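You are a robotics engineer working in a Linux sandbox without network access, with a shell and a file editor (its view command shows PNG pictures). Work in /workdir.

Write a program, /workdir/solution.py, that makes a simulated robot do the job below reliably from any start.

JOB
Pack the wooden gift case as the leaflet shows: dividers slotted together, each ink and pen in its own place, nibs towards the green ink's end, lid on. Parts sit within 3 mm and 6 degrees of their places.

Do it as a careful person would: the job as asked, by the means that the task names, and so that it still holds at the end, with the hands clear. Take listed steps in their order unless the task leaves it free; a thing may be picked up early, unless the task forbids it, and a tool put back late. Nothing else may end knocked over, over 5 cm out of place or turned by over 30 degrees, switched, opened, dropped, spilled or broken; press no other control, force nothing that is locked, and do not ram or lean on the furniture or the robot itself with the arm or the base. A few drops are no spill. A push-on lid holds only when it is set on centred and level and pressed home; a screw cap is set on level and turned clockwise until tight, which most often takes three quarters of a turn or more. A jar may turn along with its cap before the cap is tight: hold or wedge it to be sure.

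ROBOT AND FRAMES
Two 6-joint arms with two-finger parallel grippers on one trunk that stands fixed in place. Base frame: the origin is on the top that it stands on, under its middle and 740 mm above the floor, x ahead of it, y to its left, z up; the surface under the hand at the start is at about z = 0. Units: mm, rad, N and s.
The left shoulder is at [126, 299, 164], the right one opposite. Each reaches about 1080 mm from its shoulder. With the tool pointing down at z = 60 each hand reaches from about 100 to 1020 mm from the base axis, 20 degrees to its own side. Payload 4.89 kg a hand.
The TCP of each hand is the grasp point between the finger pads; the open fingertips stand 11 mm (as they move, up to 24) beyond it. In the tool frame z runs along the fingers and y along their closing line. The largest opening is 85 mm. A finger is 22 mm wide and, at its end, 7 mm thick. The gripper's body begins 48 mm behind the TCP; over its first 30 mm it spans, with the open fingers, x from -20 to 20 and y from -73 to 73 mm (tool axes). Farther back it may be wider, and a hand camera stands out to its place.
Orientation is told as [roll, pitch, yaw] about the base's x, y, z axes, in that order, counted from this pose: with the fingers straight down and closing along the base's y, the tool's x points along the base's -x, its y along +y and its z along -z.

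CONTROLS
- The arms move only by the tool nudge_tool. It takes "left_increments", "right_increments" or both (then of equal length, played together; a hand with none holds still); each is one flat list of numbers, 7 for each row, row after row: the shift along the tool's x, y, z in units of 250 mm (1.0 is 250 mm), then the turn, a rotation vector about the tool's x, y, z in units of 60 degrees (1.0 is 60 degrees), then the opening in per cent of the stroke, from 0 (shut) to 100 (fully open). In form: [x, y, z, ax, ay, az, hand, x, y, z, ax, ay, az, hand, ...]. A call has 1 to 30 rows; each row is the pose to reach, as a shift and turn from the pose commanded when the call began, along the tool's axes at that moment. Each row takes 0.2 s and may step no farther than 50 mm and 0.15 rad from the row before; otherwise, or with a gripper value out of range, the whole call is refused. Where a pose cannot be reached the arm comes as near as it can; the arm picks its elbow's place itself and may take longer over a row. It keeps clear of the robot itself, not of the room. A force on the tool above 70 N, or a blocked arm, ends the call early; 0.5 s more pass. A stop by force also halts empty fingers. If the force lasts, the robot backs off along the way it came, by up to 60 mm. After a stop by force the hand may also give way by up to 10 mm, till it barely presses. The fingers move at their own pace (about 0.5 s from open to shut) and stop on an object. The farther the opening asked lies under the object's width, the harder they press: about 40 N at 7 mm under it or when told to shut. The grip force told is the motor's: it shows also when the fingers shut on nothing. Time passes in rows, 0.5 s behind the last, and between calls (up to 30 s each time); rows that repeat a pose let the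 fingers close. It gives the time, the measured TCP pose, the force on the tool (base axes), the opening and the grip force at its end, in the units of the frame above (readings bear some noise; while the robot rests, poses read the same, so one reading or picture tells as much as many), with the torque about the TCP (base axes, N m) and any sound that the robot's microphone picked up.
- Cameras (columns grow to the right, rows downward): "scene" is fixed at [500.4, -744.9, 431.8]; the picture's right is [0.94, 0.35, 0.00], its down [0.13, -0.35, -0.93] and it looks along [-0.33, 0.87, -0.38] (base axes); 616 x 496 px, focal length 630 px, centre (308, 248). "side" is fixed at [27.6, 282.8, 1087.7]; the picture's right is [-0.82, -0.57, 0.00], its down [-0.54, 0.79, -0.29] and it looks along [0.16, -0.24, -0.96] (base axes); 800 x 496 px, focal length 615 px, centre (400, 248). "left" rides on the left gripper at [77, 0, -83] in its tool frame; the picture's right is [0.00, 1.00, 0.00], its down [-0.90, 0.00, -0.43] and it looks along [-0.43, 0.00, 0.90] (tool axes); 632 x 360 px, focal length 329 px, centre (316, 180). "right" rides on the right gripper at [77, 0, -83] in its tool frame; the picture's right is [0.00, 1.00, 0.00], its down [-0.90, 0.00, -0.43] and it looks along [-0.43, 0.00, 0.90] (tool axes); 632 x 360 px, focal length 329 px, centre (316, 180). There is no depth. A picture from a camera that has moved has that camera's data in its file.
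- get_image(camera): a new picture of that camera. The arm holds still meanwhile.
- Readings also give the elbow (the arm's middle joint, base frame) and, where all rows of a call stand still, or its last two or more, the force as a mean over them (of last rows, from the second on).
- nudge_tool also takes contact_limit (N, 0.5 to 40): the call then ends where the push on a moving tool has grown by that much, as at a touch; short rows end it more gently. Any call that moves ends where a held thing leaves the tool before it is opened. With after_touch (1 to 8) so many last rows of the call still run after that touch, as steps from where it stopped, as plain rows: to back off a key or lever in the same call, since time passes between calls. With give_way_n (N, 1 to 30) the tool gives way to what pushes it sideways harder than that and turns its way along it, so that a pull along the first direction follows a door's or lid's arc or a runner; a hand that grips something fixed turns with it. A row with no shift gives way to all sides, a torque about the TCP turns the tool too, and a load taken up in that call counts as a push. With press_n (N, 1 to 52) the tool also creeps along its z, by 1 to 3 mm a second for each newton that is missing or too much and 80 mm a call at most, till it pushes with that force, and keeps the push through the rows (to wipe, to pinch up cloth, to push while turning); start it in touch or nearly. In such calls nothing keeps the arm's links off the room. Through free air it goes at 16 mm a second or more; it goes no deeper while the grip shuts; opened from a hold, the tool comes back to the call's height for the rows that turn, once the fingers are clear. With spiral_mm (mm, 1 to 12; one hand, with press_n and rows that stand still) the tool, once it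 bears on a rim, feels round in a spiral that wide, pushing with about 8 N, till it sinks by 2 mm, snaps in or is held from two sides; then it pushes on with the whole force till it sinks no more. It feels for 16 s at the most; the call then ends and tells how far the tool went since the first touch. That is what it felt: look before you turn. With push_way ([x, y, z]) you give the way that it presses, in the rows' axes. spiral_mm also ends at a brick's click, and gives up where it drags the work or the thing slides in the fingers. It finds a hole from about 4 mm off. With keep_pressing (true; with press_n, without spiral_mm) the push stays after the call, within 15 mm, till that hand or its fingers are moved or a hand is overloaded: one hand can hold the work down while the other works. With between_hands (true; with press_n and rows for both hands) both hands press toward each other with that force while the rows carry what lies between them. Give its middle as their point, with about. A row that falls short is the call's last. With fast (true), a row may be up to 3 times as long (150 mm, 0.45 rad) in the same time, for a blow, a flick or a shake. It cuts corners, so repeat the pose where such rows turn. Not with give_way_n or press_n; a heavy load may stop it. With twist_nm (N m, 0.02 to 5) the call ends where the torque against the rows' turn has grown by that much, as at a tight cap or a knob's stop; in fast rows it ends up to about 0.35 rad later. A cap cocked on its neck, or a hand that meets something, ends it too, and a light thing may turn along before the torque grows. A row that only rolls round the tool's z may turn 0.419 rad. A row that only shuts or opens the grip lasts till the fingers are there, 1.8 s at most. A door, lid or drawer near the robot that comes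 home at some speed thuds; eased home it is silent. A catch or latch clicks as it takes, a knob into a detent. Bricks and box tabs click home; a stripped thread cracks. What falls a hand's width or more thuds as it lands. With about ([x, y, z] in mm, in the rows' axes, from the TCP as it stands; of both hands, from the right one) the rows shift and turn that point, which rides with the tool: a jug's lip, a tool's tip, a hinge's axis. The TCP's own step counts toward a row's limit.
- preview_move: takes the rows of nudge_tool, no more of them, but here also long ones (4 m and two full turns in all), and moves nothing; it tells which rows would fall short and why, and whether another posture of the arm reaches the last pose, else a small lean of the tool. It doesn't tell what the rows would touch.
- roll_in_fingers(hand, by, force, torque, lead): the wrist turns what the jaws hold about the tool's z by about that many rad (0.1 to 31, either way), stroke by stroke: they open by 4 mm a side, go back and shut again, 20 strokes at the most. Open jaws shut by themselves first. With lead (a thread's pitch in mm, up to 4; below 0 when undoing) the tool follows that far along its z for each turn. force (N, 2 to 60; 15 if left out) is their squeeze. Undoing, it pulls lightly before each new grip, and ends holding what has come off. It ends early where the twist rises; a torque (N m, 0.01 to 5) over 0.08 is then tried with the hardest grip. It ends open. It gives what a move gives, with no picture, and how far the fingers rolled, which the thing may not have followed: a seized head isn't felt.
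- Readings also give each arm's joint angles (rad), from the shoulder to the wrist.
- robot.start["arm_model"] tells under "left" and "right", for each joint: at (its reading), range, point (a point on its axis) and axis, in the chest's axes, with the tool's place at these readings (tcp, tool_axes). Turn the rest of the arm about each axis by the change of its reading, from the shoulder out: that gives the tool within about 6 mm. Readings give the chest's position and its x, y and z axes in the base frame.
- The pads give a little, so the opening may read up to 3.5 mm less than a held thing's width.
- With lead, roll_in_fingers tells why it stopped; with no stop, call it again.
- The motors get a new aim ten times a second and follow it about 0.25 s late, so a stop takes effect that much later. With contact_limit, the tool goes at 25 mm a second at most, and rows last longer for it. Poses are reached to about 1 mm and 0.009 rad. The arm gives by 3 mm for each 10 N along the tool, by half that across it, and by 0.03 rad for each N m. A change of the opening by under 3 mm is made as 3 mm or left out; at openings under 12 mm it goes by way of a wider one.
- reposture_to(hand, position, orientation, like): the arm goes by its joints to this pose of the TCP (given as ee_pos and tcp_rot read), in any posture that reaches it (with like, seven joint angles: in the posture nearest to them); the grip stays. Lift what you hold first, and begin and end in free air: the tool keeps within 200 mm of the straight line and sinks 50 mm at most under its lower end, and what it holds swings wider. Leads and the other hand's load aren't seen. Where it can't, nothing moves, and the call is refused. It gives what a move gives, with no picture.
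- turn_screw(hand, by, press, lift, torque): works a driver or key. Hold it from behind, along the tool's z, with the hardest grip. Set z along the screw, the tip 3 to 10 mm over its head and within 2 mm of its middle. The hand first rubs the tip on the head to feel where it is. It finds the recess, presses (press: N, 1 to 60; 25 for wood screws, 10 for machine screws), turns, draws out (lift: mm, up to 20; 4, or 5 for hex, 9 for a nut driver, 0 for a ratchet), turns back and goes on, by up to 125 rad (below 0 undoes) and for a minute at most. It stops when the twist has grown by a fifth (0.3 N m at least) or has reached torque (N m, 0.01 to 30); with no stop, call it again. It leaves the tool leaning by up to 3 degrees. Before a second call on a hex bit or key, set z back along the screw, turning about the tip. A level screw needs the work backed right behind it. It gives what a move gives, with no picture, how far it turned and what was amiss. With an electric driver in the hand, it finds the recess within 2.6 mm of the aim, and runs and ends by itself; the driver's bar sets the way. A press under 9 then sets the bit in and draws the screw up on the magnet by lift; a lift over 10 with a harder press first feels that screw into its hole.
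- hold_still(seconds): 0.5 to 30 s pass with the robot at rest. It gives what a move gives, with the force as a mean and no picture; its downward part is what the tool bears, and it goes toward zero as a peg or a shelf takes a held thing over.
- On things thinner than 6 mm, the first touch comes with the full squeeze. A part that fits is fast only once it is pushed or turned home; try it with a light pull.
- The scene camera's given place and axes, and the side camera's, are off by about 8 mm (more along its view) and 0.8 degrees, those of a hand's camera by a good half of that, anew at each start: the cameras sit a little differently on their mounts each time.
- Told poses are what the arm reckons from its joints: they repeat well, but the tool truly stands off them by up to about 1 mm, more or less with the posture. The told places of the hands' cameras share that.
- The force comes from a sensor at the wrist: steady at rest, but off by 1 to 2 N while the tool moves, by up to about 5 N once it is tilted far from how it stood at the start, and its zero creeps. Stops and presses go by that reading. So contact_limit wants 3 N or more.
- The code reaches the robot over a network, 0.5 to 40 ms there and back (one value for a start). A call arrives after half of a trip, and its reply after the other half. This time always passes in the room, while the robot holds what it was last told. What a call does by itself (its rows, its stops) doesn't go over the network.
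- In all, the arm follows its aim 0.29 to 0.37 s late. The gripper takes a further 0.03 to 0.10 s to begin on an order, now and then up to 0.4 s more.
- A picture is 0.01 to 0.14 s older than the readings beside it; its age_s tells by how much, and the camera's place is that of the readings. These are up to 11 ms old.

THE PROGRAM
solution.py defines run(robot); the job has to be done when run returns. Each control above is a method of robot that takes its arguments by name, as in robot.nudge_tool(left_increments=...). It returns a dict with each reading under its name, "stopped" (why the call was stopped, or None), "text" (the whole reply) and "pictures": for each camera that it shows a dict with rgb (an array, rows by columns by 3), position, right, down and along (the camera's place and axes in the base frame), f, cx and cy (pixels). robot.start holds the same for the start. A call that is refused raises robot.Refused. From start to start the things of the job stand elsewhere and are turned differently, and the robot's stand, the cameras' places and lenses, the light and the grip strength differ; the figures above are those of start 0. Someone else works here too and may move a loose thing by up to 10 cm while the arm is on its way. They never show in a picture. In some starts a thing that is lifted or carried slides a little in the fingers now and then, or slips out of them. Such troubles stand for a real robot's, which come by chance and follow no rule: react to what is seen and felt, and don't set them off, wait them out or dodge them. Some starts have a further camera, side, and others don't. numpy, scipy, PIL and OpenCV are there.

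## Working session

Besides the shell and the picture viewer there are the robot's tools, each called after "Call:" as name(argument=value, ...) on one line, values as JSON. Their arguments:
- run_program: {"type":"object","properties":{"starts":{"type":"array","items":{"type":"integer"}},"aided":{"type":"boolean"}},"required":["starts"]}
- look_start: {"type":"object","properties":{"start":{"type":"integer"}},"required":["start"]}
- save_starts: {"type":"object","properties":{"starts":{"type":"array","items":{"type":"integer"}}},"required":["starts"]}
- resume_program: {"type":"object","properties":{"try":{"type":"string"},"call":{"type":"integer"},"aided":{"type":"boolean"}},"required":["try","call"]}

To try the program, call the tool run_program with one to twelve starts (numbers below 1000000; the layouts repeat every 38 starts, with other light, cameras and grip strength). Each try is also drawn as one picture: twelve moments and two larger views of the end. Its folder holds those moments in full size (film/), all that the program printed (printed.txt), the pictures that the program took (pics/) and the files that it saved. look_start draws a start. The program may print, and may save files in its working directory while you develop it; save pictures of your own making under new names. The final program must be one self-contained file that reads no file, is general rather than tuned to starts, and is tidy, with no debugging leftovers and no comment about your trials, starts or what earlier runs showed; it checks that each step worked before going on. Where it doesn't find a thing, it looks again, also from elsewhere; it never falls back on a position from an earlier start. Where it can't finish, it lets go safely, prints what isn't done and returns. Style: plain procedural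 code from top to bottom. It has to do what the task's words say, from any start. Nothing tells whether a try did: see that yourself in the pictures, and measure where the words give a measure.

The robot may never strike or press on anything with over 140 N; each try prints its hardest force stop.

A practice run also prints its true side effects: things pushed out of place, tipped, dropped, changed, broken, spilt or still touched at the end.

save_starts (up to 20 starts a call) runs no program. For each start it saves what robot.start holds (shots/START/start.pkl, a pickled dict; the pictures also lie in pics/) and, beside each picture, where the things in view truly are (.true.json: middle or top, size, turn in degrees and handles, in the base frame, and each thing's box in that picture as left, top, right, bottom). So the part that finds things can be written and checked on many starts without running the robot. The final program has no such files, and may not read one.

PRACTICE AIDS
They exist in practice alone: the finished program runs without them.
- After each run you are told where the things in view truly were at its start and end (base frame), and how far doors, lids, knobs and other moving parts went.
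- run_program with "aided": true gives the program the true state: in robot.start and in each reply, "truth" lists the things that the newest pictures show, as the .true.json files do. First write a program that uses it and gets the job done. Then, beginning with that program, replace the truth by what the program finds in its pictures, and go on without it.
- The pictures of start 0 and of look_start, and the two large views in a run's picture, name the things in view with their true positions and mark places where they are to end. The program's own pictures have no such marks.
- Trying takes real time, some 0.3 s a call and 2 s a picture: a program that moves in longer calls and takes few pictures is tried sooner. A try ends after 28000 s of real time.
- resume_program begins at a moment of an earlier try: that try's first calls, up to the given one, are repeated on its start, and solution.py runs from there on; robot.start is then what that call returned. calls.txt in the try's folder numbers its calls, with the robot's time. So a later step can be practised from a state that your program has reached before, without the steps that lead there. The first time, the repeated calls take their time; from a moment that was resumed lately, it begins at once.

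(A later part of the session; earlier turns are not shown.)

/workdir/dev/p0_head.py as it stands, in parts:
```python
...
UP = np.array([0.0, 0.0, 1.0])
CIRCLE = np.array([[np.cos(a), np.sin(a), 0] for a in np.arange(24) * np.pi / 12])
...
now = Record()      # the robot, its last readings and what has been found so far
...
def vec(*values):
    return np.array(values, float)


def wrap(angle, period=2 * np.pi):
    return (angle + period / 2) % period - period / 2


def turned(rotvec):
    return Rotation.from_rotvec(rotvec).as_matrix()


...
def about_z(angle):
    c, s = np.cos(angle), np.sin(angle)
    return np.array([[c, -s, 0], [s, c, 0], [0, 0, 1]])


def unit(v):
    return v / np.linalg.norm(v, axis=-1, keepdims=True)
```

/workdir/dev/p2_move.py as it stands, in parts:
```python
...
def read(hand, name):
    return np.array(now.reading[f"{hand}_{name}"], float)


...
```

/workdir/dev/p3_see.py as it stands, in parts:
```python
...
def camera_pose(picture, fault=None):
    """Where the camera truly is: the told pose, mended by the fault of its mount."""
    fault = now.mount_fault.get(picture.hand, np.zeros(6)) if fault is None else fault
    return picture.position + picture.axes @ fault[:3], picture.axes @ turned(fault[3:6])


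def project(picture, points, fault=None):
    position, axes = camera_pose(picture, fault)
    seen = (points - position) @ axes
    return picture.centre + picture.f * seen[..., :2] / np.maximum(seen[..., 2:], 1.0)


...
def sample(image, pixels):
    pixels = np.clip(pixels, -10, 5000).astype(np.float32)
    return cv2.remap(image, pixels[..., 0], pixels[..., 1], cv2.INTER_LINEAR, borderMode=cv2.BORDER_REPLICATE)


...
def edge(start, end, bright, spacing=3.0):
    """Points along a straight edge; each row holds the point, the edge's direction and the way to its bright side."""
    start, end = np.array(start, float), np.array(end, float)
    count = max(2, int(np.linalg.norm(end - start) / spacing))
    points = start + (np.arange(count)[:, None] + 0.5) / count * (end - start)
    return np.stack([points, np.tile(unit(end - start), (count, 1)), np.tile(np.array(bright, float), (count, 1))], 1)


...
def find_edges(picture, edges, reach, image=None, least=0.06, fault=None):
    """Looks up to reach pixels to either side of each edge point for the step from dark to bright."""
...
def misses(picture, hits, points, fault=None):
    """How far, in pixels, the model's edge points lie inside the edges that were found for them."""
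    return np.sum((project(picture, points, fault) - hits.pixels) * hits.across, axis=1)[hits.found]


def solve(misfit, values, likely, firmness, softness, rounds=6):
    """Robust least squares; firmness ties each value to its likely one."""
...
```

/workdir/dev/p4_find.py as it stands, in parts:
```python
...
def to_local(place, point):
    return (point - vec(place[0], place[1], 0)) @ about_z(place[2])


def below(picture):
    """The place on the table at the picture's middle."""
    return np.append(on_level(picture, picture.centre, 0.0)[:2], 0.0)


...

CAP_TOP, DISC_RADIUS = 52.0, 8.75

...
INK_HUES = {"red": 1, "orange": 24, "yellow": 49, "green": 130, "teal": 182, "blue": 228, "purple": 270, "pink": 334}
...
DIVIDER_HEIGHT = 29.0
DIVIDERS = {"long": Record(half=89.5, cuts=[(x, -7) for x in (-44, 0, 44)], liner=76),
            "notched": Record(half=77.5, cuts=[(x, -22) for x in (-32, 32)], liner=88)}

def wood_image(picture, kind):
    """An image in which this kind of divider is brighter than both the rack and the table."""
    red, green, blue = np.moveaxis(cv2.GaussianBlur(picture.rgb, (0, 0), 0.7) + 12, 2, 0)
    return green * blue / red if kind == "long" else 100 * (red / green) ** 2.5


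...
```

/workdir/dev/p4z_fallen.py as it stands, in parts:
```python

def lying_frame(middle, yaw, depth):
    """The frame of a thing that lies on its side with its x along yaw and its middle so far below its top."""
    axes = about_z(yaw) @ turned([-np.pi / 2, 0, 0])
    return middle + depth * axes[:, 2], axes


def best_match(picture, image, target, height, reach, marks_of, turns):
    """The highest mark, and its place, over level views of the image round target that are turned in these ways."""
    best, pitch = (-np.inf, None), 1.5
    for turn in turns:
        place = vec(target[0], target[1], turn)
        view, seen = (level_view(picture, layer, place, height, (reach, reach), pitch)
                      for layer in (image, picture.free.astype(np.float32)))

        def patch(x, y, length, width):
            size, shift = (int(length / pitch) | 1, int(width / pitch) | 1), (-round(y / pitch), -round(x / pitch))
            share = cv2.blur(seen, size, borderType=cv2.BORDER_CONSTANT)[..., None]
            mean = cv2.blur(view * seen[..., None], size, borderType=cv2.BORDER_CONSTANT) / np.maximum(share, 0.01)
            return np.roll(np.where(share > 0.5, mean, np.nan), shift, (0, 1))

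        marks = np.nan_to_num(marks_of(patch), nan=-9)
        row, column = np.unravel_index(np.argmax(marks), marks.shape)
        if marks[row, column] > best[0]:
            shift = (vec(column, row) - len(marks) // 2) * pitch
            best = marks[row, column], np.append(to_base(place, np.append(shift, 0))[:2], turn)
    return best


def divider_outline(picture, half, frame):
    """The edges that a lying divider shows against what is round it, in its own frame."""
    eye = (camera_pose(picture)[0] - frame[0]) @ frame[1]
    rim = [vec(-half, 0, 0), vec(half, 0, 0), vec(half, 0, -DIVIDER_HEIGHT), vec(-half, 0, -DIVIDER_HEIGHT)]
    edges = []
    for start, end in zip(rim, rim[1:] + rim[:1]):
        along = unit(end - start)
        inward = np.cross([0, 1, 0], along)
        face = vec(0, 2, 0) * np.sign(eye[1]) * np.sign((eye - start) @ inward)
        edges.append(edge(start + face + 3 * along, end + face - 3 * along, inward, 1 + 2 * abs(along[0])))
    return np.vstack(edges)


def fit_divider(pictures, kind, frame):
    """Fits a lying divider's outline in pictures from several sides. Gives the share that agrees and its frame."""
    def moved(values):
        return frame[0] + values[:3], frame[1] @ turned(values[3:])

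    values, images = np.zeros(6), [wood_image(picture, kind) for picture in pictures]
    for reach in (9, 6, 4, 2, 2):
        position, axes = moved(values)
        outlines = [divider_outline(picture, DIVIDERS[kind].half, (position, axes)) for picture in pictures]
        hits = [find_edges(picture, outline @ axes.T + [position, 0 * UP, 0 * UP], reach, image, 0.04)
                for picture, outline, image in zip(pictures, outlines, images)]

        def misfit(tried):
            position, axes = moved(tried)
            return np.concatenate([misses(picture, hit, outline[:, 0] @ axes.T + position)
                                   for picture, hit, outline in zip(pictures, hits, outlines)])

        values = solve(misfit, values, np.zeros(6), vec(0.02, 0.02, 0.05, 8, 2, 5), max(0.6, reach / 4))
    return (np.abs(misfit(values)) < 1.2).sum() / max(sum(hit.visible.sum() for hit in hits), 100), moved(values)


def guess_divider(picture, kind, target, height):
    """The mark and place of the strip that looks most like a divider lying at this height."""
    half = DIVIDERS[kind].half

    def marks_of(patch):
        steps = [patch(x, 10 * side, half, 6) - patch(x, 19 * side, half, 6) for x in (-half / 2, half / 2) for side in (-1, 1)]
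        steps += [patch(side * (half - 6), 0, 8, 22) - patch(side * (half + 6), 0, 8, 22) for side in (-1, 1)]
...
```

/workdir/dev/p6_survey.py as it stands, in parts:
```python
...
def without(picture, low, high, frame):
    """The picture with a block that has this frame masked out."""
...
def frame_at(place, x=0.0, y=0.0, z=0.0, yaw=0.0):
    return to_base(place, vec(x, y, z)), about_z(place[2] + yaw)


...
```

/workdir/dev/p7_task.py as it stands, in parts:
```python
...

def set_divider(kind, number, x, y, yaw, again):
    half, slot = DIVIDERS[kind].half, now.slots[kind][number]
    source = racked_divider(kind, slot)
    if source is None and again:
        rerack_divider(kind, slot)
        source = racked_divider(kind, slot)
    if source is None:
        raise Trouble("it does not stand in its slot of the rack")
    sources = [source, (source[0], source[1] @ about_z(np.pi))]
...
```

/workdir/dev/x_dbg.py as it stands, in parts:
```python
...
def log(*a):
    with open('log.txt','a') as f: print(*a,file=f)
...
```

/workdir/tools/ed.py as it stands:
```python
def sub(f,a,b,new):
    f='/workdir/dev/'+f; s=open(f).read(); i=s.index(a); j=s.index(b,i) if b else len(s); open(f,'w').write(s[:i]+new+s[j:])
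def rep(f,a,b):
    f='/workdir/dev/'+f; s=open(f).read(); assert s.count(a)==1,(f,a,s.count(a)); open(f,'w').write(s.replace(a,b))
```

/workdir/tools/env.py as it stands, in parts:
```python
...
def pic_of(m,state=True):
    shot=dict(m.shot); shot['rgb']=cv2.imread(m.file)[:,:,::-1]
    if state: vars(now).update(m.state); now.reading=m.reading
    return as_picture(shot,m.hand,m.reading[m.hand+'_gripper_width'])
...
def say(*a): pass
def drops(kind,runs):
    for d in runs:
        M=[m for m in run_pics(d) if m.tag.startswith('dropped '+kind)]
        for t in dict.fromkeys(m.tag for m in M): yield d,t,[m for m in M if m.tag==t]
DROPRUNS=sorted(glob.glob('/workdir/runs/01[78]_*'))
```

```bash
cd /workdir && cat > /tmp/e.py <<'E'
exec(open('/workdir/tools/ed.py').read())
sub('p4z_fallen.py','def lying_frame','def best_match','''# ---------------------------------------------------------------- finding what has fallen over
# A lying thing's frame has its origin in the thing's middle, x along its length and z upward.
# A divider's top edge lies at +y, a bottle's cap at +x.

''')
sub('p4z_fallen.py','def divider_outline',None,'''def divider_outline(picture, half, frame):
    """The edges that a lying divider shows against what is round it, in its own frame."""
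    eye = (camera_pose(picture)[0] - frame[0]) @ frame[1]
    rim = np.array([[-1, -1, 0], [1, -1, 0], [1, 1, 0], [-1, 1, 0]]) * vec(half, DIVIDER_HEIGHT / 2, 0)
    edges = []
    for start, end in zip(rim, np.roll(rim, -1, 0)):
        along = unit(end - start)
        inward = np.cross(UP, along)
        face = 2 * UP * np.sign(eye[2]) * np.sign((eye - start) @ inward)
        edges.append(edge(start + face + 3 * along, end + face - 3 * along, inward, 1 + 2 * abs(along[0])))
    return np.vstack(edges)


def fit_divider(pictures, kind, frame):
    """Fits a lying divider's outline in pictures from several sides. Gives a mark for how well it agrees, and its frame."""
    def moved(values):
        return frame[0] + values[:3], frame[1] @ turned(values[3:])

    values, images = np.zeros(6), [wood_image(picture, kind) for picture in pictures]
    for reach in (9, 6, 4, 2, 2):
        position, axes = moved(values)
        outlines = [divider_outline(picture, DIVIDERS[kind].half, (position, axes)) for picture in pictures]
        hits = [find_edges(picture, outline @ axes.T + [position, 0 * UP, 0 * UP], reach, image, 0.04)
                for picture, outline, image in zip(pictures, outlines, images)]

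        def misfit(tried):
            position, axes = moved(tried)
            return np.concatenate([misses(picture, hit, outline[:, 0] @ axes.T + position)
                                   for picture, hit, outline in zip(pictures, hits, outlines)])

        values = solve(misfit, values, np.zeros(6), vec(0.02, 0.02, 0.05, 8, 5, 2), max(0.6, reach / 4))
    seen = np.vstack([outline[hit.visible, 2] for outline, hit in zip(outlines, hits)])
    good = np.vstack([outline[hit.found, 2] for outline, hit in zip(outlines, hits)])[np.abs(misfit(values)) < 1.2]
    shares = [((good @ way > 0.5).sum() + 5) / ((seen @ way > 0.5).sum() + 10) for way in CIRCLE[::6]]
    return np.prod(shares) ** 0.25, moved(values)


def guess_divider(picture, kind, target, height):
    """The mark and place of the strip that looks most like a divider lying at this height."""
    half = DIVIDERS[kind].half

    def marks_of(patch):
        steps = [patch(x, 10 * side, half, 6) - patch(x, 19 * side, half, 6) for x in (-half / 2, half / 2) for side in (-1, 1)]
        steps += [patch(side * (half - 6), 0, 8, 22) - patch(side * (half + 6), 0, 8, 22) for side in (-1, 1)]
        return np.mean([np.nan_to_num(step[..., 0]).clip(-0.3, 0.3) for step in steps], axis=0)

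    return best_match(picture, np.log(wood_image(picture, kind))[..., None].repeat(2, 2), target, height, 230, marks_of,
                      np.radians(np.arange(0, 180, 3)))


def find_lying_divider(pictures, kind, target):
    """The frame of a divider that lies on its side near target, or None."""
    guesses = [(height, *guess_divider(picture, kind, target, height)) for picture, height in zip(pictures * 4, (14, 3, 28, 14))]
    fits = [fit_divider(pictures, kind, frame_at(place, z=height)) for height, mark, place in guesses if mark > 0.08]
    mark, frame = max(fits, key=lambda fit: fit[0], default=(0, None))
    say("lying", mark); now.mk = mark
    if mark < 0.5:
        return None
    cuts = np.array([[x + along, y + across, 0] for x, y in DIVIDERS[kind].cuts for along in (-1, 0, 1) for across in (-4, 0, 4)])

    def brightness_in_cuts(way):
        return sum(np.log(sample(picture.grey, project(picture, cuts @ way[1].T + way[0])[None]) + 12).mean() for picture in pictures)

    return min((frame, (frame[0], frame[1] @ about_z(np.pi))), key=brightness_in_cuts)


def find_lying_bottle(picture, ink):
    """The frame of a bottle of this ink that lies on the table, or None. It shows a white cap before a coloured body."""
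    hue, saturation, value = np.moveaxis(cv2.cvtColor(cv2.GaussianBlur(picture.rgb, (0, 0), 1.0) + 6, cv2.COLOR_RGB2HSV), 2, 0)
    coloured = (np.abs(wrap(hue - INK_HUES[ink], 360)) < 22) * (saturation * 4 - 1).clip(0, 1)
    layers = np.dstack([np.log(picture.rgb.min(axis=2) + 12), coloured]).astype(np.float32)

    def marks_of(patch):
        cap = patch(27, 0, 11, 14)[..., 0]
        white = np.min([cap - np.nan_to_num(patch(x, y, 6, 6)[..., 0], nan=3.5) for x, y in ((41, 0), (30, 17), (30, -17))], axis=0)
        colour = patch(3, 0, 30, 33)[..., 1] - np.nan_to_num([patch(3, side, 30, 6)[..., 1] for side in (-25, 25)]).mean(axis=0)
        return np.sqrt(white.clip(0, 1.2) * colour.clip(0, 1))

    mark, place = best_match(picture, layers, below(picture), BOTTLE_RADIUS + 2, 300, marks_of, np.radians(np.arange(0, 360, 8)))
    say("lying", mark); now.mk = mark
    return frame_at(place, z=BOTTLE_RADIUS) if mark > 0.3 else None
''')
rep('p4_find.py','''cuts=[(x, -7) for x in (-44, 0, 44)]''','''cuts=[(x, 7.5) for x in (-44, 0, 44)]''')
rep('p4_find.py','''cuts=[(x, -22) for x in (-32, 32)]''','''cuts=[(x, -7.5) for x in (-32, 32)]''')
rep('p4_find.py','CAP_TOP, DISC_RADIUS = 52.0, 8.75','CAP_TOP, DISC_RADIUS, BOTTLE_RADIUS = 52.0, 8.75, 18.5')
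E
python3 /tmp/e.py; cat > /tmp/t.py <<'E'
exec(open('/workdir/tools/env.py').read())
from multiprocessing import Pool
J=[(d,t,ms) for d,t,ms in drops('set_divider',DROPRUNS)]
def one(j):
    d,t,ms=j; kind,slot=eval(t[t.index('('):]); P=[pic_of(m) for m in ms]; T=ms[0].truth
    for k in T:
        if 'divider' in k['name'] and k['tilt']<4 and abs(k['centre'][2]-19)<2:
            fr=(vec(*k['centre'][:2],33),about_z(np.radians(k['yaw']))); h=DIVIDERS[k['name'].split()[0]].half
            if abs(to_local(now.rack,fr[0])[1]-slot)>10: P=[without(p,vec(-h-1,-3,-21),vec(h+1,3,1),fr) for p in P]
    f=find_lying_divider(P,kind,now.lost_at)
    c=[k for k in T if kind in k['name'] and k['tilt']>4]
    s=f'{d[5:]} {kind} {slot} mark {now.mk:.2f} '
    if f is not None and c:
        k=min(c,key=lambda k:np.linalg.norm(np.array(k['centre'])-f[0])); s+=f"err {((np.array(k['centre'])-f[0])@f[1]).round(1)} tilt {np.degrees(np.arccos(f[1][2,1])):.0f} true {k['tilt']} z {k['centre'][2]} pitch {np.degrees(f[1][2,0]):.0f}"
    else: s+=str([(k['tilt'],k['centre'][2]) for k in c])
    return s
with Pool(2) as pool:
    for r in pool.imap(one,J): print(r)
E
OMP_NUM_THREADS=1 python3 /tmp/t.py
```

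```text
dir/runs/017_start3 long -80 mark 0.91 err [ 1.4 -0.7 -0.4] tilt 91 true 91 z 26.0 pitch -8
dir/runs/017_start3 long -40 mark 0.78 err [-1.   0.4 -0.9] tilt 97 true 90 z 14.0 pitch -0
dir/runs/017_start3 notched 0 mark 0.30 [(15, 19.0), (145, 25.0)]
dir/runs/017_start3 notched 80 mark 0.35 [(179, 27.0)]
dir/runs/018_start11 long -80 mark 0.40 []
dir/runs/018_start11 long -40 mark 0.37 []
dir/runs/018_start11 notched 0 mark 0.80 err [-0.   0.6  0.1] tilt 93 true 90 z 14.0 pitch 0
dir/runs/018_start11 notched 40 mark 0.78 err [ 0.6  1.  -0.3] tilt 90 true 90 z 14.0 pitch 1
dir/runs/018_start11 notched 80 mark 0.78 err [ 0.5  1.2 -0.2] tilt 91 true 90 z 14.0 pitch 1
dir/runs/018_start15 long -80 mark 0.39 []
dir/runs/018_start15 long -40 mark 0.33 []
dir/runs/018_start15 notched 0 mark 0.45 []
dir/runs/018_start15 notched 40 mark 0.77 err [-0.8 -0.6  0.1] tilt 94 true 90 z 14.0 pitch 1
dir/runs/018_start16 long -80 mark 0.41 []
dir/runs/018_start16 long -40 mark 0.82 err [-1.  -0.7 -1.3] tilt 97 true 90 z 14.0 pitch 0
dir/runs/018_start16 notched 0 mark 0.44 []
dir/runs/018_start16 notched 40 mark 0.55 []
dir/runs/018_start16 notched 80 mark 0.81 err [ 0.7 -0.2 -0.9] tilt 89 true 90 z 14.0 pitch -1
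dir/runs/018_start17 long -80 mark 0.83 err [-0.2 -0.5 -1. ] tilt 88 true 90 z 35.0 pitch 1
dir/runs/018_start17 notched 80 mark 0.36 []
dir/runs/018_start6 long -80 mark 0.84 err [-0.1 -0.2 -0.4] tilt 93 true 90 z 14.0 pitch 0
dir/runs/018_start6 long -40 mark 0.92 err [-0.3  0.3 -0.7] tilt 83 true 90 z 14.0 pitch 0
dir/runs/018_start6 notched 0 mark 0.75 err [0.3 0.9 0.1] tilt 93 true 90 z 14.0 pitch 1
```

```bash
cd /workdir && wc -l dev/*.py && cat build.sh && cat dev/p0_head.py dev/p1_arm.py
```

```text
    41 dev/base0.py
    48 dev/p0_head.py
    98 dev/p1_arm.py
   179 dev/p2_move.py
   115 dev/p3_see.py
   290 dev/p4_find.py
   109 dev/p4z_fallen.py
   123 dev/p5_plan.py
   157 dev/p6_survey.py
   347 dev/p7_task.py
     8 dev/p8_fallen.py
    65 dev/p9_run.py
  1165 dev/solution_v1.py
    30 dev/x_d.py
    50 dev/x_dbg.py
    15 dev/x_f.py
    16 dev/x_r.py
    28 dev/x_t1.py
    19 dev/x_t2.py
     3 dev/x_t3.py
  2906 total
#!/bin/sh
cat dev/p[0-9]*.py dev/x_dbg.py dev/${1:-x_t3}.py > solution.py && python3 -m py_compile solution.py
"""Packs the ink gift case: dividers, pens, inks and lid, in the leaflet's order."""
import re
from types import SimpleNamespace as Record

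import cv2
import numpy as np
from scipy.ndimage import median_filter
from scipy.spatial.distance import cdist
from scipy.spatial.transform import Rotation

UP = np.array([0.0, 0.0, 1.0])
CIRCLE = np.array([[np.cos(a), np.sin(a), 0] for a in np.arange(24) * np.pi / 12])
HANDS = ("left", "right")
now = Record()      # the robot, its last readings and what has been found so far


class Trouble(Exception):
    """A step did not work out."""


class Slipped(Trouble):
    """What the hand held has fallen."""


def vec(*values):
    return np.array(values, float)


def wrap(angle, period=2 * np.pi):
    return (angle + period / 2) % period - period / 2


def turned(rotvec):
    return Rotation.from_rotvec(rotvec).as_matrix()


def turn_between(first, second):
    return Rotation.from_matrix(first.T @ second).as_rotvec()


def about_z(angle):
    c, s = np.cos(angle), np.sin(angle)
    return np.array([[c, -s, 0], [s, c, 0], [0, 0, 1]])


def unit(v):
    return v / np.linalg.norm(v, axis=-1, keepdims=True)


# ---------------------------------------------------------------- the arms' geometry

FINGERS_DOWN = np.diag([-1.0, 1.0, -1.0])
SIDE = {"left": 1, "right": -1}
ARM_BASE = {"left": vec(60, 420, 164), "right": vec(60, -420, 164)}
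UPPER_ARM, FOREARM, WRIST_OFFSET, WRIST_LINK, HAND_LENGTH = 425.0, 392.0, 134.0, 100.0, 242.0
JOINT_RANGE = np.array([[-2.96, 2.96], [-1.65, 1.95], [0.3, 2.86], [-1.15, 4.76], [0.35, 2.79], [-3.05, 3.05]])
CAMERA_AT = vec(77, 0, -83)
CAMERA_AXES = np.array([[0, -0.9018, -0.4322], [1, 0, 0], [0, -0.4322, 0.9018]])
TIP_REACH = 24.0        # how far the nearly shut fingertips stand beyond the TCP
LOW_THINGS = 58.0       # nothing that is handled here stands higher


def tool_axes(yaw, lean=0.0, sway=0.0):
    """Fingers down, turned by yaw. A positive lean lifts the camera's side; sway tips along the closing line."""
    return about_z(yaw) @ turned([sway, 0, 0]) @ turned([0, lean, 0]) @ FINGERS_DOWN


def tool_angles(axes):
    """Yaw, lean and sway of these axes."""
    return Rotation.from_matrix(axes @ FINGERS_DOWN).as_euler("ZXY")[[0, 2, 1]]


def balls(start, end, radius, count):
    share = np.linspace(0, 1, count)[:, None]
    return np.hstack([start + share * (np.asarray(end) - start), np.full((count, 1), float(radius))])


def moved_balls(some, frame):
    return np.hstack([frame[0] + some[:, :3] @ frame[1].T, some[:, 3:]])


NOTHING = np.array([[0, 0, -5000.0, 0]])
POLE = np.vstack([balls(vec(-5, 0, 0), vec(-5, 0, 30), 58, 2), balls(vec(-95, 0, 108), vec(50, 0, 108), 36, 7),
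                  balls(vec(-8, 0, 120), vec(-165, 0, 900), 22, 27)])
HAND_BALLS = np.vstack([balls(vec(0, -48, -62), vec(0, 48, -62), 24, 4), balls(vec(0, 0, -120), vec(0, 0, -260), 40, 6),
                        balls(vec(45, 0, -112), vec(82, 0, -95), 19, 3)])


def arm_shape(hand, position, axes):
    """Joint angles and covering balls of the arm with its tool at this pose; None if out of reach."""
    side, base = SIDE[hand], ARM_BASE[hand]
    wrist = position - HAND_LENGTH * axes[:, 2]
    radius = np.hypot(*(wrist - base)[:2])
    if radius < WRIST_OFFSET + 15:
        return None
    heading = np.arctan2(*(wrist - base)[1::-1]) + side * np.arcsin(WRIST_OFFSET / radius)
    ahead, inward = vec(np.cos(heading), np.sin(heading), 0), side * vec(np.sin(heading), -np.cos(heading), 0)
    link = side * unit(np.cross(inward, axes[:, 2]))
    knuckle = wrist - WRIST_LINK * link
    out, high = (knuckle - base) @ ahead, (knuckle - base)[2]
    bend = (out ** 2 + high ** 2 - UPPER_ARM ** 2 - FOREARM ** 2) / (2 * UPPER_ARM * FOREARM)
    if abs(bend) >= 1:
        return None
    bend = np.arccos(bend)
    lift = np.arctan2(out, high) - np.arctan2(FOREARM * np.sin(bend), UPPER_ARM + FOREARM * np.cos(bend))
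    joints = vec(-side * heading, lift, bend, lift + bend + np.arctan2(link[2], link @ ahead),
                 np.arccos(-inward @ axes[:, 2]), side * np.arctan2(link @ -axes[:, 1], link @ -axes[:, 0]))
    elbow = base + UPPER_ARM * (np.sin(lift) * ahead + np.cos(lift) * UP)
    return Record(joints=joints, heading=heading, gripper=moved_balls(HAND_BALLS, (position, axes)),
                  forearm=balls(elbow + 7 * inward, knuckle - 127 * inward, 40, 14),
                  foot=balls(base - 150 * UP, base + 20 * UP, 63, 6),
                  upper=np.vstack([balls(base + 40 * inward, base + 155 * inward, 61, 4),
                                   balls(base + 138 * inward, elbow + 138 * inward, 52, 13)]),
                  elbow=balls(elbow + 25 * inward, elbow + 145 * inward, 58, 4),
                  wrist=np.vstack([balls(knuckle - 145 * inward, knuckle, 42, 6),
                                   balls(knuckle - 20 * link, wrist, 42, 5)]))


def gap(first, second):
    return (cdist(first[:, :3], second[:, :3]) - first[:, 3:] - second[:, 3]).min()


def all_balls(shape):
    return np.vstack([shape.foot, shape.upper, shape.elbow, shape.forearm, shape.wrist, shape.gripper])


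def rooms(hand, position, axes, other_arm=None):
    """The room, in mm, that the arm and its load have at this pose: to itself, its joints' ends and what stands around."""
    shape = arm_shape(hand, position, axes)
    if shape is None:
        return np.full(11, -200.0)
    far, near, whole = np.vstack([shape.wrist, shape.gripper]), np.vstack([shape.foot, shape.upper]), all_balls(shape)
    tips = balls(position - 30 * axes[:, 1], position + 30 * axes[:, 1], 16, 3)
    other_arm = NOTHING if other_arm is None else other_arm
    load = -NOTHING if now.load[hand] is None else moved_balls(now.load[hand], (position, axes))
    return vec(300 * min((shape.joints - JOINT_RANGE[:, 0]).min(), (JOINT_RANGE[:, 1] - shape.joints).min()),
               gap(np.vstack([far, shape.forearm[7:]]), near) - 26, gap(shape.gripper, shape.forearm) - 22,
               gap(whole, POLE) - 5, gap(shape.upper, POLE) - 22, (far[:, 2] - far[:, 3]).min() - now.low_things + 10,
               (now.bounds - whole[:, :2] - whole[:, 3:]).min(), gap(whole, other_arm) - 55,
               gap(np.vstack([far, shape.forearm, tips]), now.tall_things),
               min([200] + [400 * np.linalg.norm(shape.joints - joints) - 70 for joints in now.refused[hand]]),
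               gap(load, np.vstack([near, POLE, other_arm, now.tall_things])))


def clearance(hand, position, axes, other_arm=None):
    return rooms(hand, position, axes, other_arm).min()
```

```bash
cd /workdir && cat dev/p2_move.py dev/p3_see.py
```

```text
# ---------------------------------------------------------------- moving

DETOURS = sorted((vec(bulge, swing, rise + 120 * abs(lean), yaw, lean, 0) for bulge in (0, 50, -50, 120, -120, 220)
                  for swing in (0, 0.3, -0.3) for rise in (0, 60, 170) for yaw in (0, 0.5, -0.5) for lean in (0, 0.3, -0.3)),
                 key=lambda detour: np.linalg.norm(detour * [1, 400, 1.3, 200, 400, 0]))[:260]


def read(hand, name):
    return np.array(now.reading[f"{hand}_{name}"], float)


def tool_pose(hand):
    return read(hand, "ee_pos"), Rotation.from_euler("xyz", read(hand, "tcp_rot")).as_matrix() @ FINGERS_DOWN


def other_hand(hand):
    return HANDS[1 - HANDS.index(hand)]


def idle_balls(hand):
    """Balls round the arm that is not this hand's."""
    other = other_hand(hand)
    return all_balls(arm_shape(other, *tool_pose(other)))


def as_rows(origin, poses, opening):
    rows, turn = [], np.zeros(3)
    for position, axes in poses:
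        short_way = turn_between(origin[1], axes)
        long_way = short_way * (1 - 2 * np.pi / (np.linalg.norm(short_way) + 1e-9))
        turn = long_way if np.linalg.norm(turn) > 2 and turn @ short_way < 0 else short_way
        rows += [*(origin[1].T @ (position - origin[0]) / 250), *(turn / (np.pi / 3)), np.clip(opening / 0.85, 0, 100)]
    return [float(value) for value in rows]


def nearest_on(path, reached):
    """The pose along a path that lies nearest to the reached one."""
    poses = [pose for first, second in zip(path, path[1:]) for pose in line(first, second, 0.2)]
    return min(poses, key=lambda pose: np.linalg.norm(pose[0] - reached[0]))


def play(hand, poses, **options):
    """Runs the hand through these poses, a row each, and tells why it was stopped, if it was."""
    for first in range(0, len(poses), 22):
        path = [now.aim[hand]] + poses[first:first + 22]
        rows = as_rows(path[0], path[1:], now.opening[hand])
        now.reading = now.robot.nudge_tool(**{hand + "_increments": rows}, **options)
        stopped = now.reading["stopped"] or ("out of reach" if "out of reach" in now.reading["text"] else None)
        now.aim[hand] = path[-1]
        if stopped == "out of reach":
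            now.refused[hand].append(arm_shape(hand, *tool_pose(hand)).joints)
        if stopped:
            now.aim[hand] = nearest_on(path, tool_pose(hand)) if "as was asked" in stopped else tool_pose(hand)
        if now.load[hand] is not None and read(hand, "gripper_width") < 1:
            now.load[hand], now.lost_at = None, tool_pose(hand)[0]
            raise Slipped("it slipped out of the fingers")
        if stopped:
            return stopped
    return None


def mend_aim(hand):
    """The arm stops up to half a step of its drives off its aim; any more than that is a fault of the reckoning."""
    (position, axes), reached = now.aim[hand], tool_pose(hand)
    shift, turn = reached[0] - position, turn_between(axes, reached[1])
    now.aim[hand] = position + shift - 0.85 * shift.clip(-0.6, 0.6), axes @ turned(turn - 0.85 * turn.clip(-0.005, 0.005))


def line(start, goal, step=40.0):
    turn = turn_between(start[1], goal[1])
    count = int(max(np.linalg.norm(goal[0] - start[0]) / step, np.linalg.norm(turn) / 0.12)) + 1
    return [(start[0] + (goal[0] - start[0]) * k / count, start[1] @ turned(turn * k / count))
            for k in range(1, count + 1)]


def glide(hand, poses):
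    """A move through free air that ends at rest."""
    stopped = play(hand, poses + poses[-1:] * 2)
    if stopped:
        raise Trouble(f"the {hand} arm was stopped on its way ({stopped})")
    mend_aim(hand)


def go(hand, position, axes=None, step=40.0):
    start = now.aim[hand]
    glide(hand, line(start, (position, start[1] if axes is None else axes), step))


def set_jaws(hand, opening):
    now.opening[hand] = opening
    play(hand, [now.aim[hand]] * 3)
    return float(read(hand, "gripper_width"))


def feel_way(hand, waypoints, step, limit):
    """Moves through the waypoints until the push has grown by limit. Tells how far above the last one it ended."""
    poses = [pose for start, goal in zip([now.aim[hand]] + waypoints, waypoints) for pose in line(start, goal, step)]
    play(hand, poses + poses[-1:], contact_limit=limit)
    return tool_pose(hand)[0][2] - waypoints[-1][0][2]


def raised(pose, height):
    return pose[0] + height * UP, pose[1]


def round_the_base(hand, position, axes):
    """A pose as the wrist's distance and bearing from the arm's base, height, unwrapped yaw, lean and sway."""
    shape = arm_shape(hand, position, axes)
    wrist = position - HAND_LENGTH * axes[:, 2] - ARM_BASE[hand]
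    yaw, lean, sway = tool_angles(axes)
    near = shape.heading + SIDE[hand] * shape.joints[5]
    return vec(np.hypot(*wrist[:2]), np.arctan2(wrist[1], wrist[0]), position[2], near + wrap(yaw - near), lean, sway)


def arc(hand, first, last, detour, count):
    """Poses that swing round the arm's base, with a detour that is widest near the middle."""
    poses = []
    for share in np.arange(1, count + 1) / count:
        radius, bearing, height, *angles = first + share * (last - first) + np.sin(np.pi * share) * detour
        axes = tool_axes(*angles)
        position = ARM_BASE[hand] + radius * vec(np.cos(bearing), np.sin(bearing), 0) + HAND_LENGTH * axes[:, 2]
        poses.append((vec(position[0], position[1], height), axes))
    return poses


def reachable(hand, poses):
    """Asks the robot whether it can pass through these poses, and remembers the first one that it cannot."""
    poses = poses[::-(len(poses) // 30 + 1)][::-1]
    rows = as_rows(now.aim[hand], poses, now.opening[hand])
    short = re.search(r"row (\d+):", now.robot.preview_move(**{hand + "_increments": rows})["text"])
    if short:
        now.refused[hand].append(arm_shape(hand, *poses[int(short.group(1)) - 1]).joints)
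    return not short


def route(hand, goal, idle):
    """Rows of a free way to a raised pose, or None."""
    start = now.aim[hand]
    first, last = round_the_base(hand, *start), round_the_base(hand, *goal)
    at_start, at_goal = rooms(hand, *start, idle), rooms(hand, *goal, idle)
    for detour in DETOURS:
        wanted = np.minimum(10.0, np.minimum(at_start, at_goal) - 2)
        if np.any(at_goal[:-1] < np.minimum(at_start[:-1], 0) - 8):
            break
        if all(np.all(rooms(hand, *pose, idle) >= wanted) for pose in arc(hand, first, last, detour, 20)):
            count, worst = 0, 2
            while worst > 1:
                count = int(count * worst) + 1
                poses = [start] + arc(hand, first, last, detour, count)
                worst = max(max(np.linalg.norm(b[0] - a[0]) / 44, np.linalg.norm(turn_between(a[1], b[1])) / 0.135)
                            for a, b in zip(poses, poses[1:]))
            if reachable(hand, poses[1:]):
                return poses[1:]
            at_goal = rooms(hand, *goal, idle)
    return None


def try_travel(hand, position, axes):
    poses = None if arm_shape(hand, position, axes) is None else route(hand, (position, axes), idle_balls(hand))
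    if poses is not None:
        now.parked[hand] = None
        glide(hand, poses)
    return poses is not None


def travel(hand, position, axes):
    if not try_travel(hand, position, axes):
        raise Trouble(f"no free way for the {hand} arm")


def begin(robot):
    now.robot, now.reading, now.tall_things, now.mount_fault = robot, robot.start, NOTHING, {}
    now.load, now.low_things = dict.fromkeys(HANDS), LOW_THINGS
    now.bounds, now.busy, now.parked = vec(900, 1100), "left", dict.fromkeys(HANDS)
    now.refused, now.lost_at = {hand: [] for hand in HANDS}, None
    now.aim = {hand: tool_pose(hand) for hand in HANDS}
    now.opening = {hand: 85.0 for hand in HANDS}


# ---------------------------------------------------------------- pictures and edges

def corners(low, high):
    return np.array([[x, y, z] for x in (low[0], high[0]) for y in (low[1], high[1]) for z in (low[2], high[2])], float)


def as_picture(shot, hand, opening):
    """A picture with its camera's data and a mask of what the fingers leave free."""
    rgb = shot["rgb"].astype(np.float32)
    picture = Record(rgb=rgb, grey=cv2.GaussianBlur(rgb.mean(axis=2), (0, 0), 0.6), hand=hand, f=shot["f"],
                     centre=vec(shot["cx"], shot["cy"]) - 0.5, position=np.array(shot["position"], float),
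                     axes=Rotation.from_matrix(np.array([shot["right"], shot["down"], shot["along"]]).T).as_matrix(),
                     free=np.ones(rgb.shape[:2], np.uint8))
    if hand is not None:
        tip = 24 - 13 * (opening / 85) ** 2
        for side in (-1, 1):
            for low, high in (((-12, opening / 2 - 2, tip - 40), (12, opening / 2 + 10, tip)),
                              ((-15, opening / 2 - 2, tip - 58), (15, opening / 2 + 24, tip - 38))):
                seen = (corners(low, high) * [1, side, 1] - CAMERA_AT) @ CAMERA_AXES
                outline = picture.centre + picture.f * seen[:, :2] / seen[:, 2:]
                cv2.fillConvexPoly(picture.free, cv2.convexHull(outline.astype(np.int32)), 0)
        picture.free = cv2.erode(picture.free, np.ones((7, 7), np.uint8))
    return picture


def take_picture(hand):
    return as_picture(now.robot.get_image(camera=hand)["pictures"][hand], hand, float(read(hand, "gripper_width")))


def camera_pose(picture, fault=None):
    """Where the camera truly is: the told pose, mended by the fault of its mount."""
    fault = now.mount_fault.get(picture.hand, np.zeros(6)) if fault is None else fault
    return picture.position + picture.axes @ fault[:3], picture.axes @ turned(fault[3:6])


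def project(picture, points, fault=None):
    position, axes = camera_pose(picture, fault)
    seen = (points - position) @ axes
    return picture.centre + picture.f * seen[..., :2] / np.maximum(seen[..., 2:], 1.0)


def on_level(picture, pixels, height):
    """Where the sight lines through these pixels meet a level plane."""
    position, axes = camera_pose(picture)
    pixels = np.asarray(pixels, float)
    rays = np.concatenate([(pixels - picture.centre) / picture.f, np.ones(pixels.shape[:-1] + (1,))], -1) @ axes.T
    return position + rays * (height - position[2]) / rays[..., 2:]


def sample(image, pixels):
    pixels = np.clip(pixels, -10, 5000).astype(np.float32)
    return cv2.remap(image, pixels[..., 0], pixels[..., 1], cv2.INTER_LINEAR, borderMode=cv2.BORDER_REPLICATE)


def in_sight(picture, pixels):
    height, width = picture.free.shape
    column, row = np.round(np.moveaxis(np.clip(pixels, -10, 5000), -1, 0)).astype(int)
    inside = (column >= 2) & (column < width - 2) & (row >= 2) & (row < height - 2)
    return inside & (picture.free[np.clip(row, 0, height - 1), np.clip(column, 0, width - 1)] > 0)


def edge(start, end, bright, spacing=3.0):
    """Points along a straight edge; each row holds the point, the edge's direction and the way to its bright side."""
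    start, end = np.array(start, float), np.array(end, float)
    count = max(2, int(np.linalg.norm(end - start) / spacing))
    points = start + (np.arange(count)[:, None] + 0.5) / count * (end - start)
    return np.stack([points, np.tile(unit(end - start), (count, 1)), np.tile(np.array(bright, float), (count, 1))], 1)


def placed(place, edges):
    """Edges of a thing that stands at place (x, y, yaw)."""
    moved = edges @ about_z(place[2]).T
    moved[:, 0, :2] += place[:2]
    return moved


def find_edges(picture, edges, reach, image=None, least=0.06, fault=None):
    """Looks up to reach pixels to either side of each edge point for the step from dark to bright."""
    image = picture.grey if image is None else image
    pixels = project(picture, edges[:, 0], fault)
    along, brighter = (project(picture, edges[:, 0] + edges[:, k], fault) - pixels for k in (1, 2))
    along /= np.linalg.norm(along, axis=1, keepdims=True) + 1e-9
    across = along[:, ::-1] * [1, -1]
    across *= np.where(np.sum(brighter * across, 1) < 0, -1, 1)[:, None]
    offsets = np.arange(-reach - 2, reach + 2.1, 0.5)
    lines = pixels[:, None] + offsets[:, None] * across[:, None]
    profile = np.mean([sample(image, lines + shift * along[:, None]) for shift in (-1.2, 0, 1.2)], axis=0)
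    slope = profile[:, 2:] - profile[:, :-2]
    contrast = slope / (profile[:, 1:-1] + 12)
    peaks = (slope[:, 1:-1] >= slope[:, :-2]) & (slope[:, 1:-1] > slope[:, 2:]) & in_sight(picture, lines[:, 2:-2])
    best = np.argmax(peaks * contrast[:, 1:-1] * np.exp(-0.5 * (offsets[2:-2] / (reach + 1)) ** 2), axis=1)
    rows = np.arange(len(edges))
    before, top, after = (slope[rows, best + k] for k in range(3))
    offset = offsets[best + 2] + 0.25 * (before - after) / np.minimum(before - 2 * top + after, -1e-6)
    visible = in_sight(picture, pixels)
    return Record(pixels=pixels + offset[:, None] * across, across=across, visible=visible,
                  found=visible & peaks[rows, best] & (contrast[rows, best + 1] > least))


def misses(picture, hits, points, fault=None):
    """How far, in pixels, the model's edge points lie inside the edges that were found for them."""
    return np.sum((project(picture, points, fault) - hits.pixels) * hits.across, axis=1)[hits.found]


def solve(misfit, values, likely, firmness, softness, rounds=6):
    """Robust least squares; firmness ties each value to its likely one."""
    for _ in range(rounds):
        miss = misfit(values)
        slopes = np.array([(misfit(values + step) - miss) * 1e4 for step in np.eye(len(values)) / 1e4])
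        weighted = slopes / (1 + (miss / softness) ** 2)
        values = values - np.linalg.solve(weighted @ slopes.T + np.diag(firmness ** 2),
                                          weighted @ miss + firmness ** 2 * (values - likely))
    return values
```

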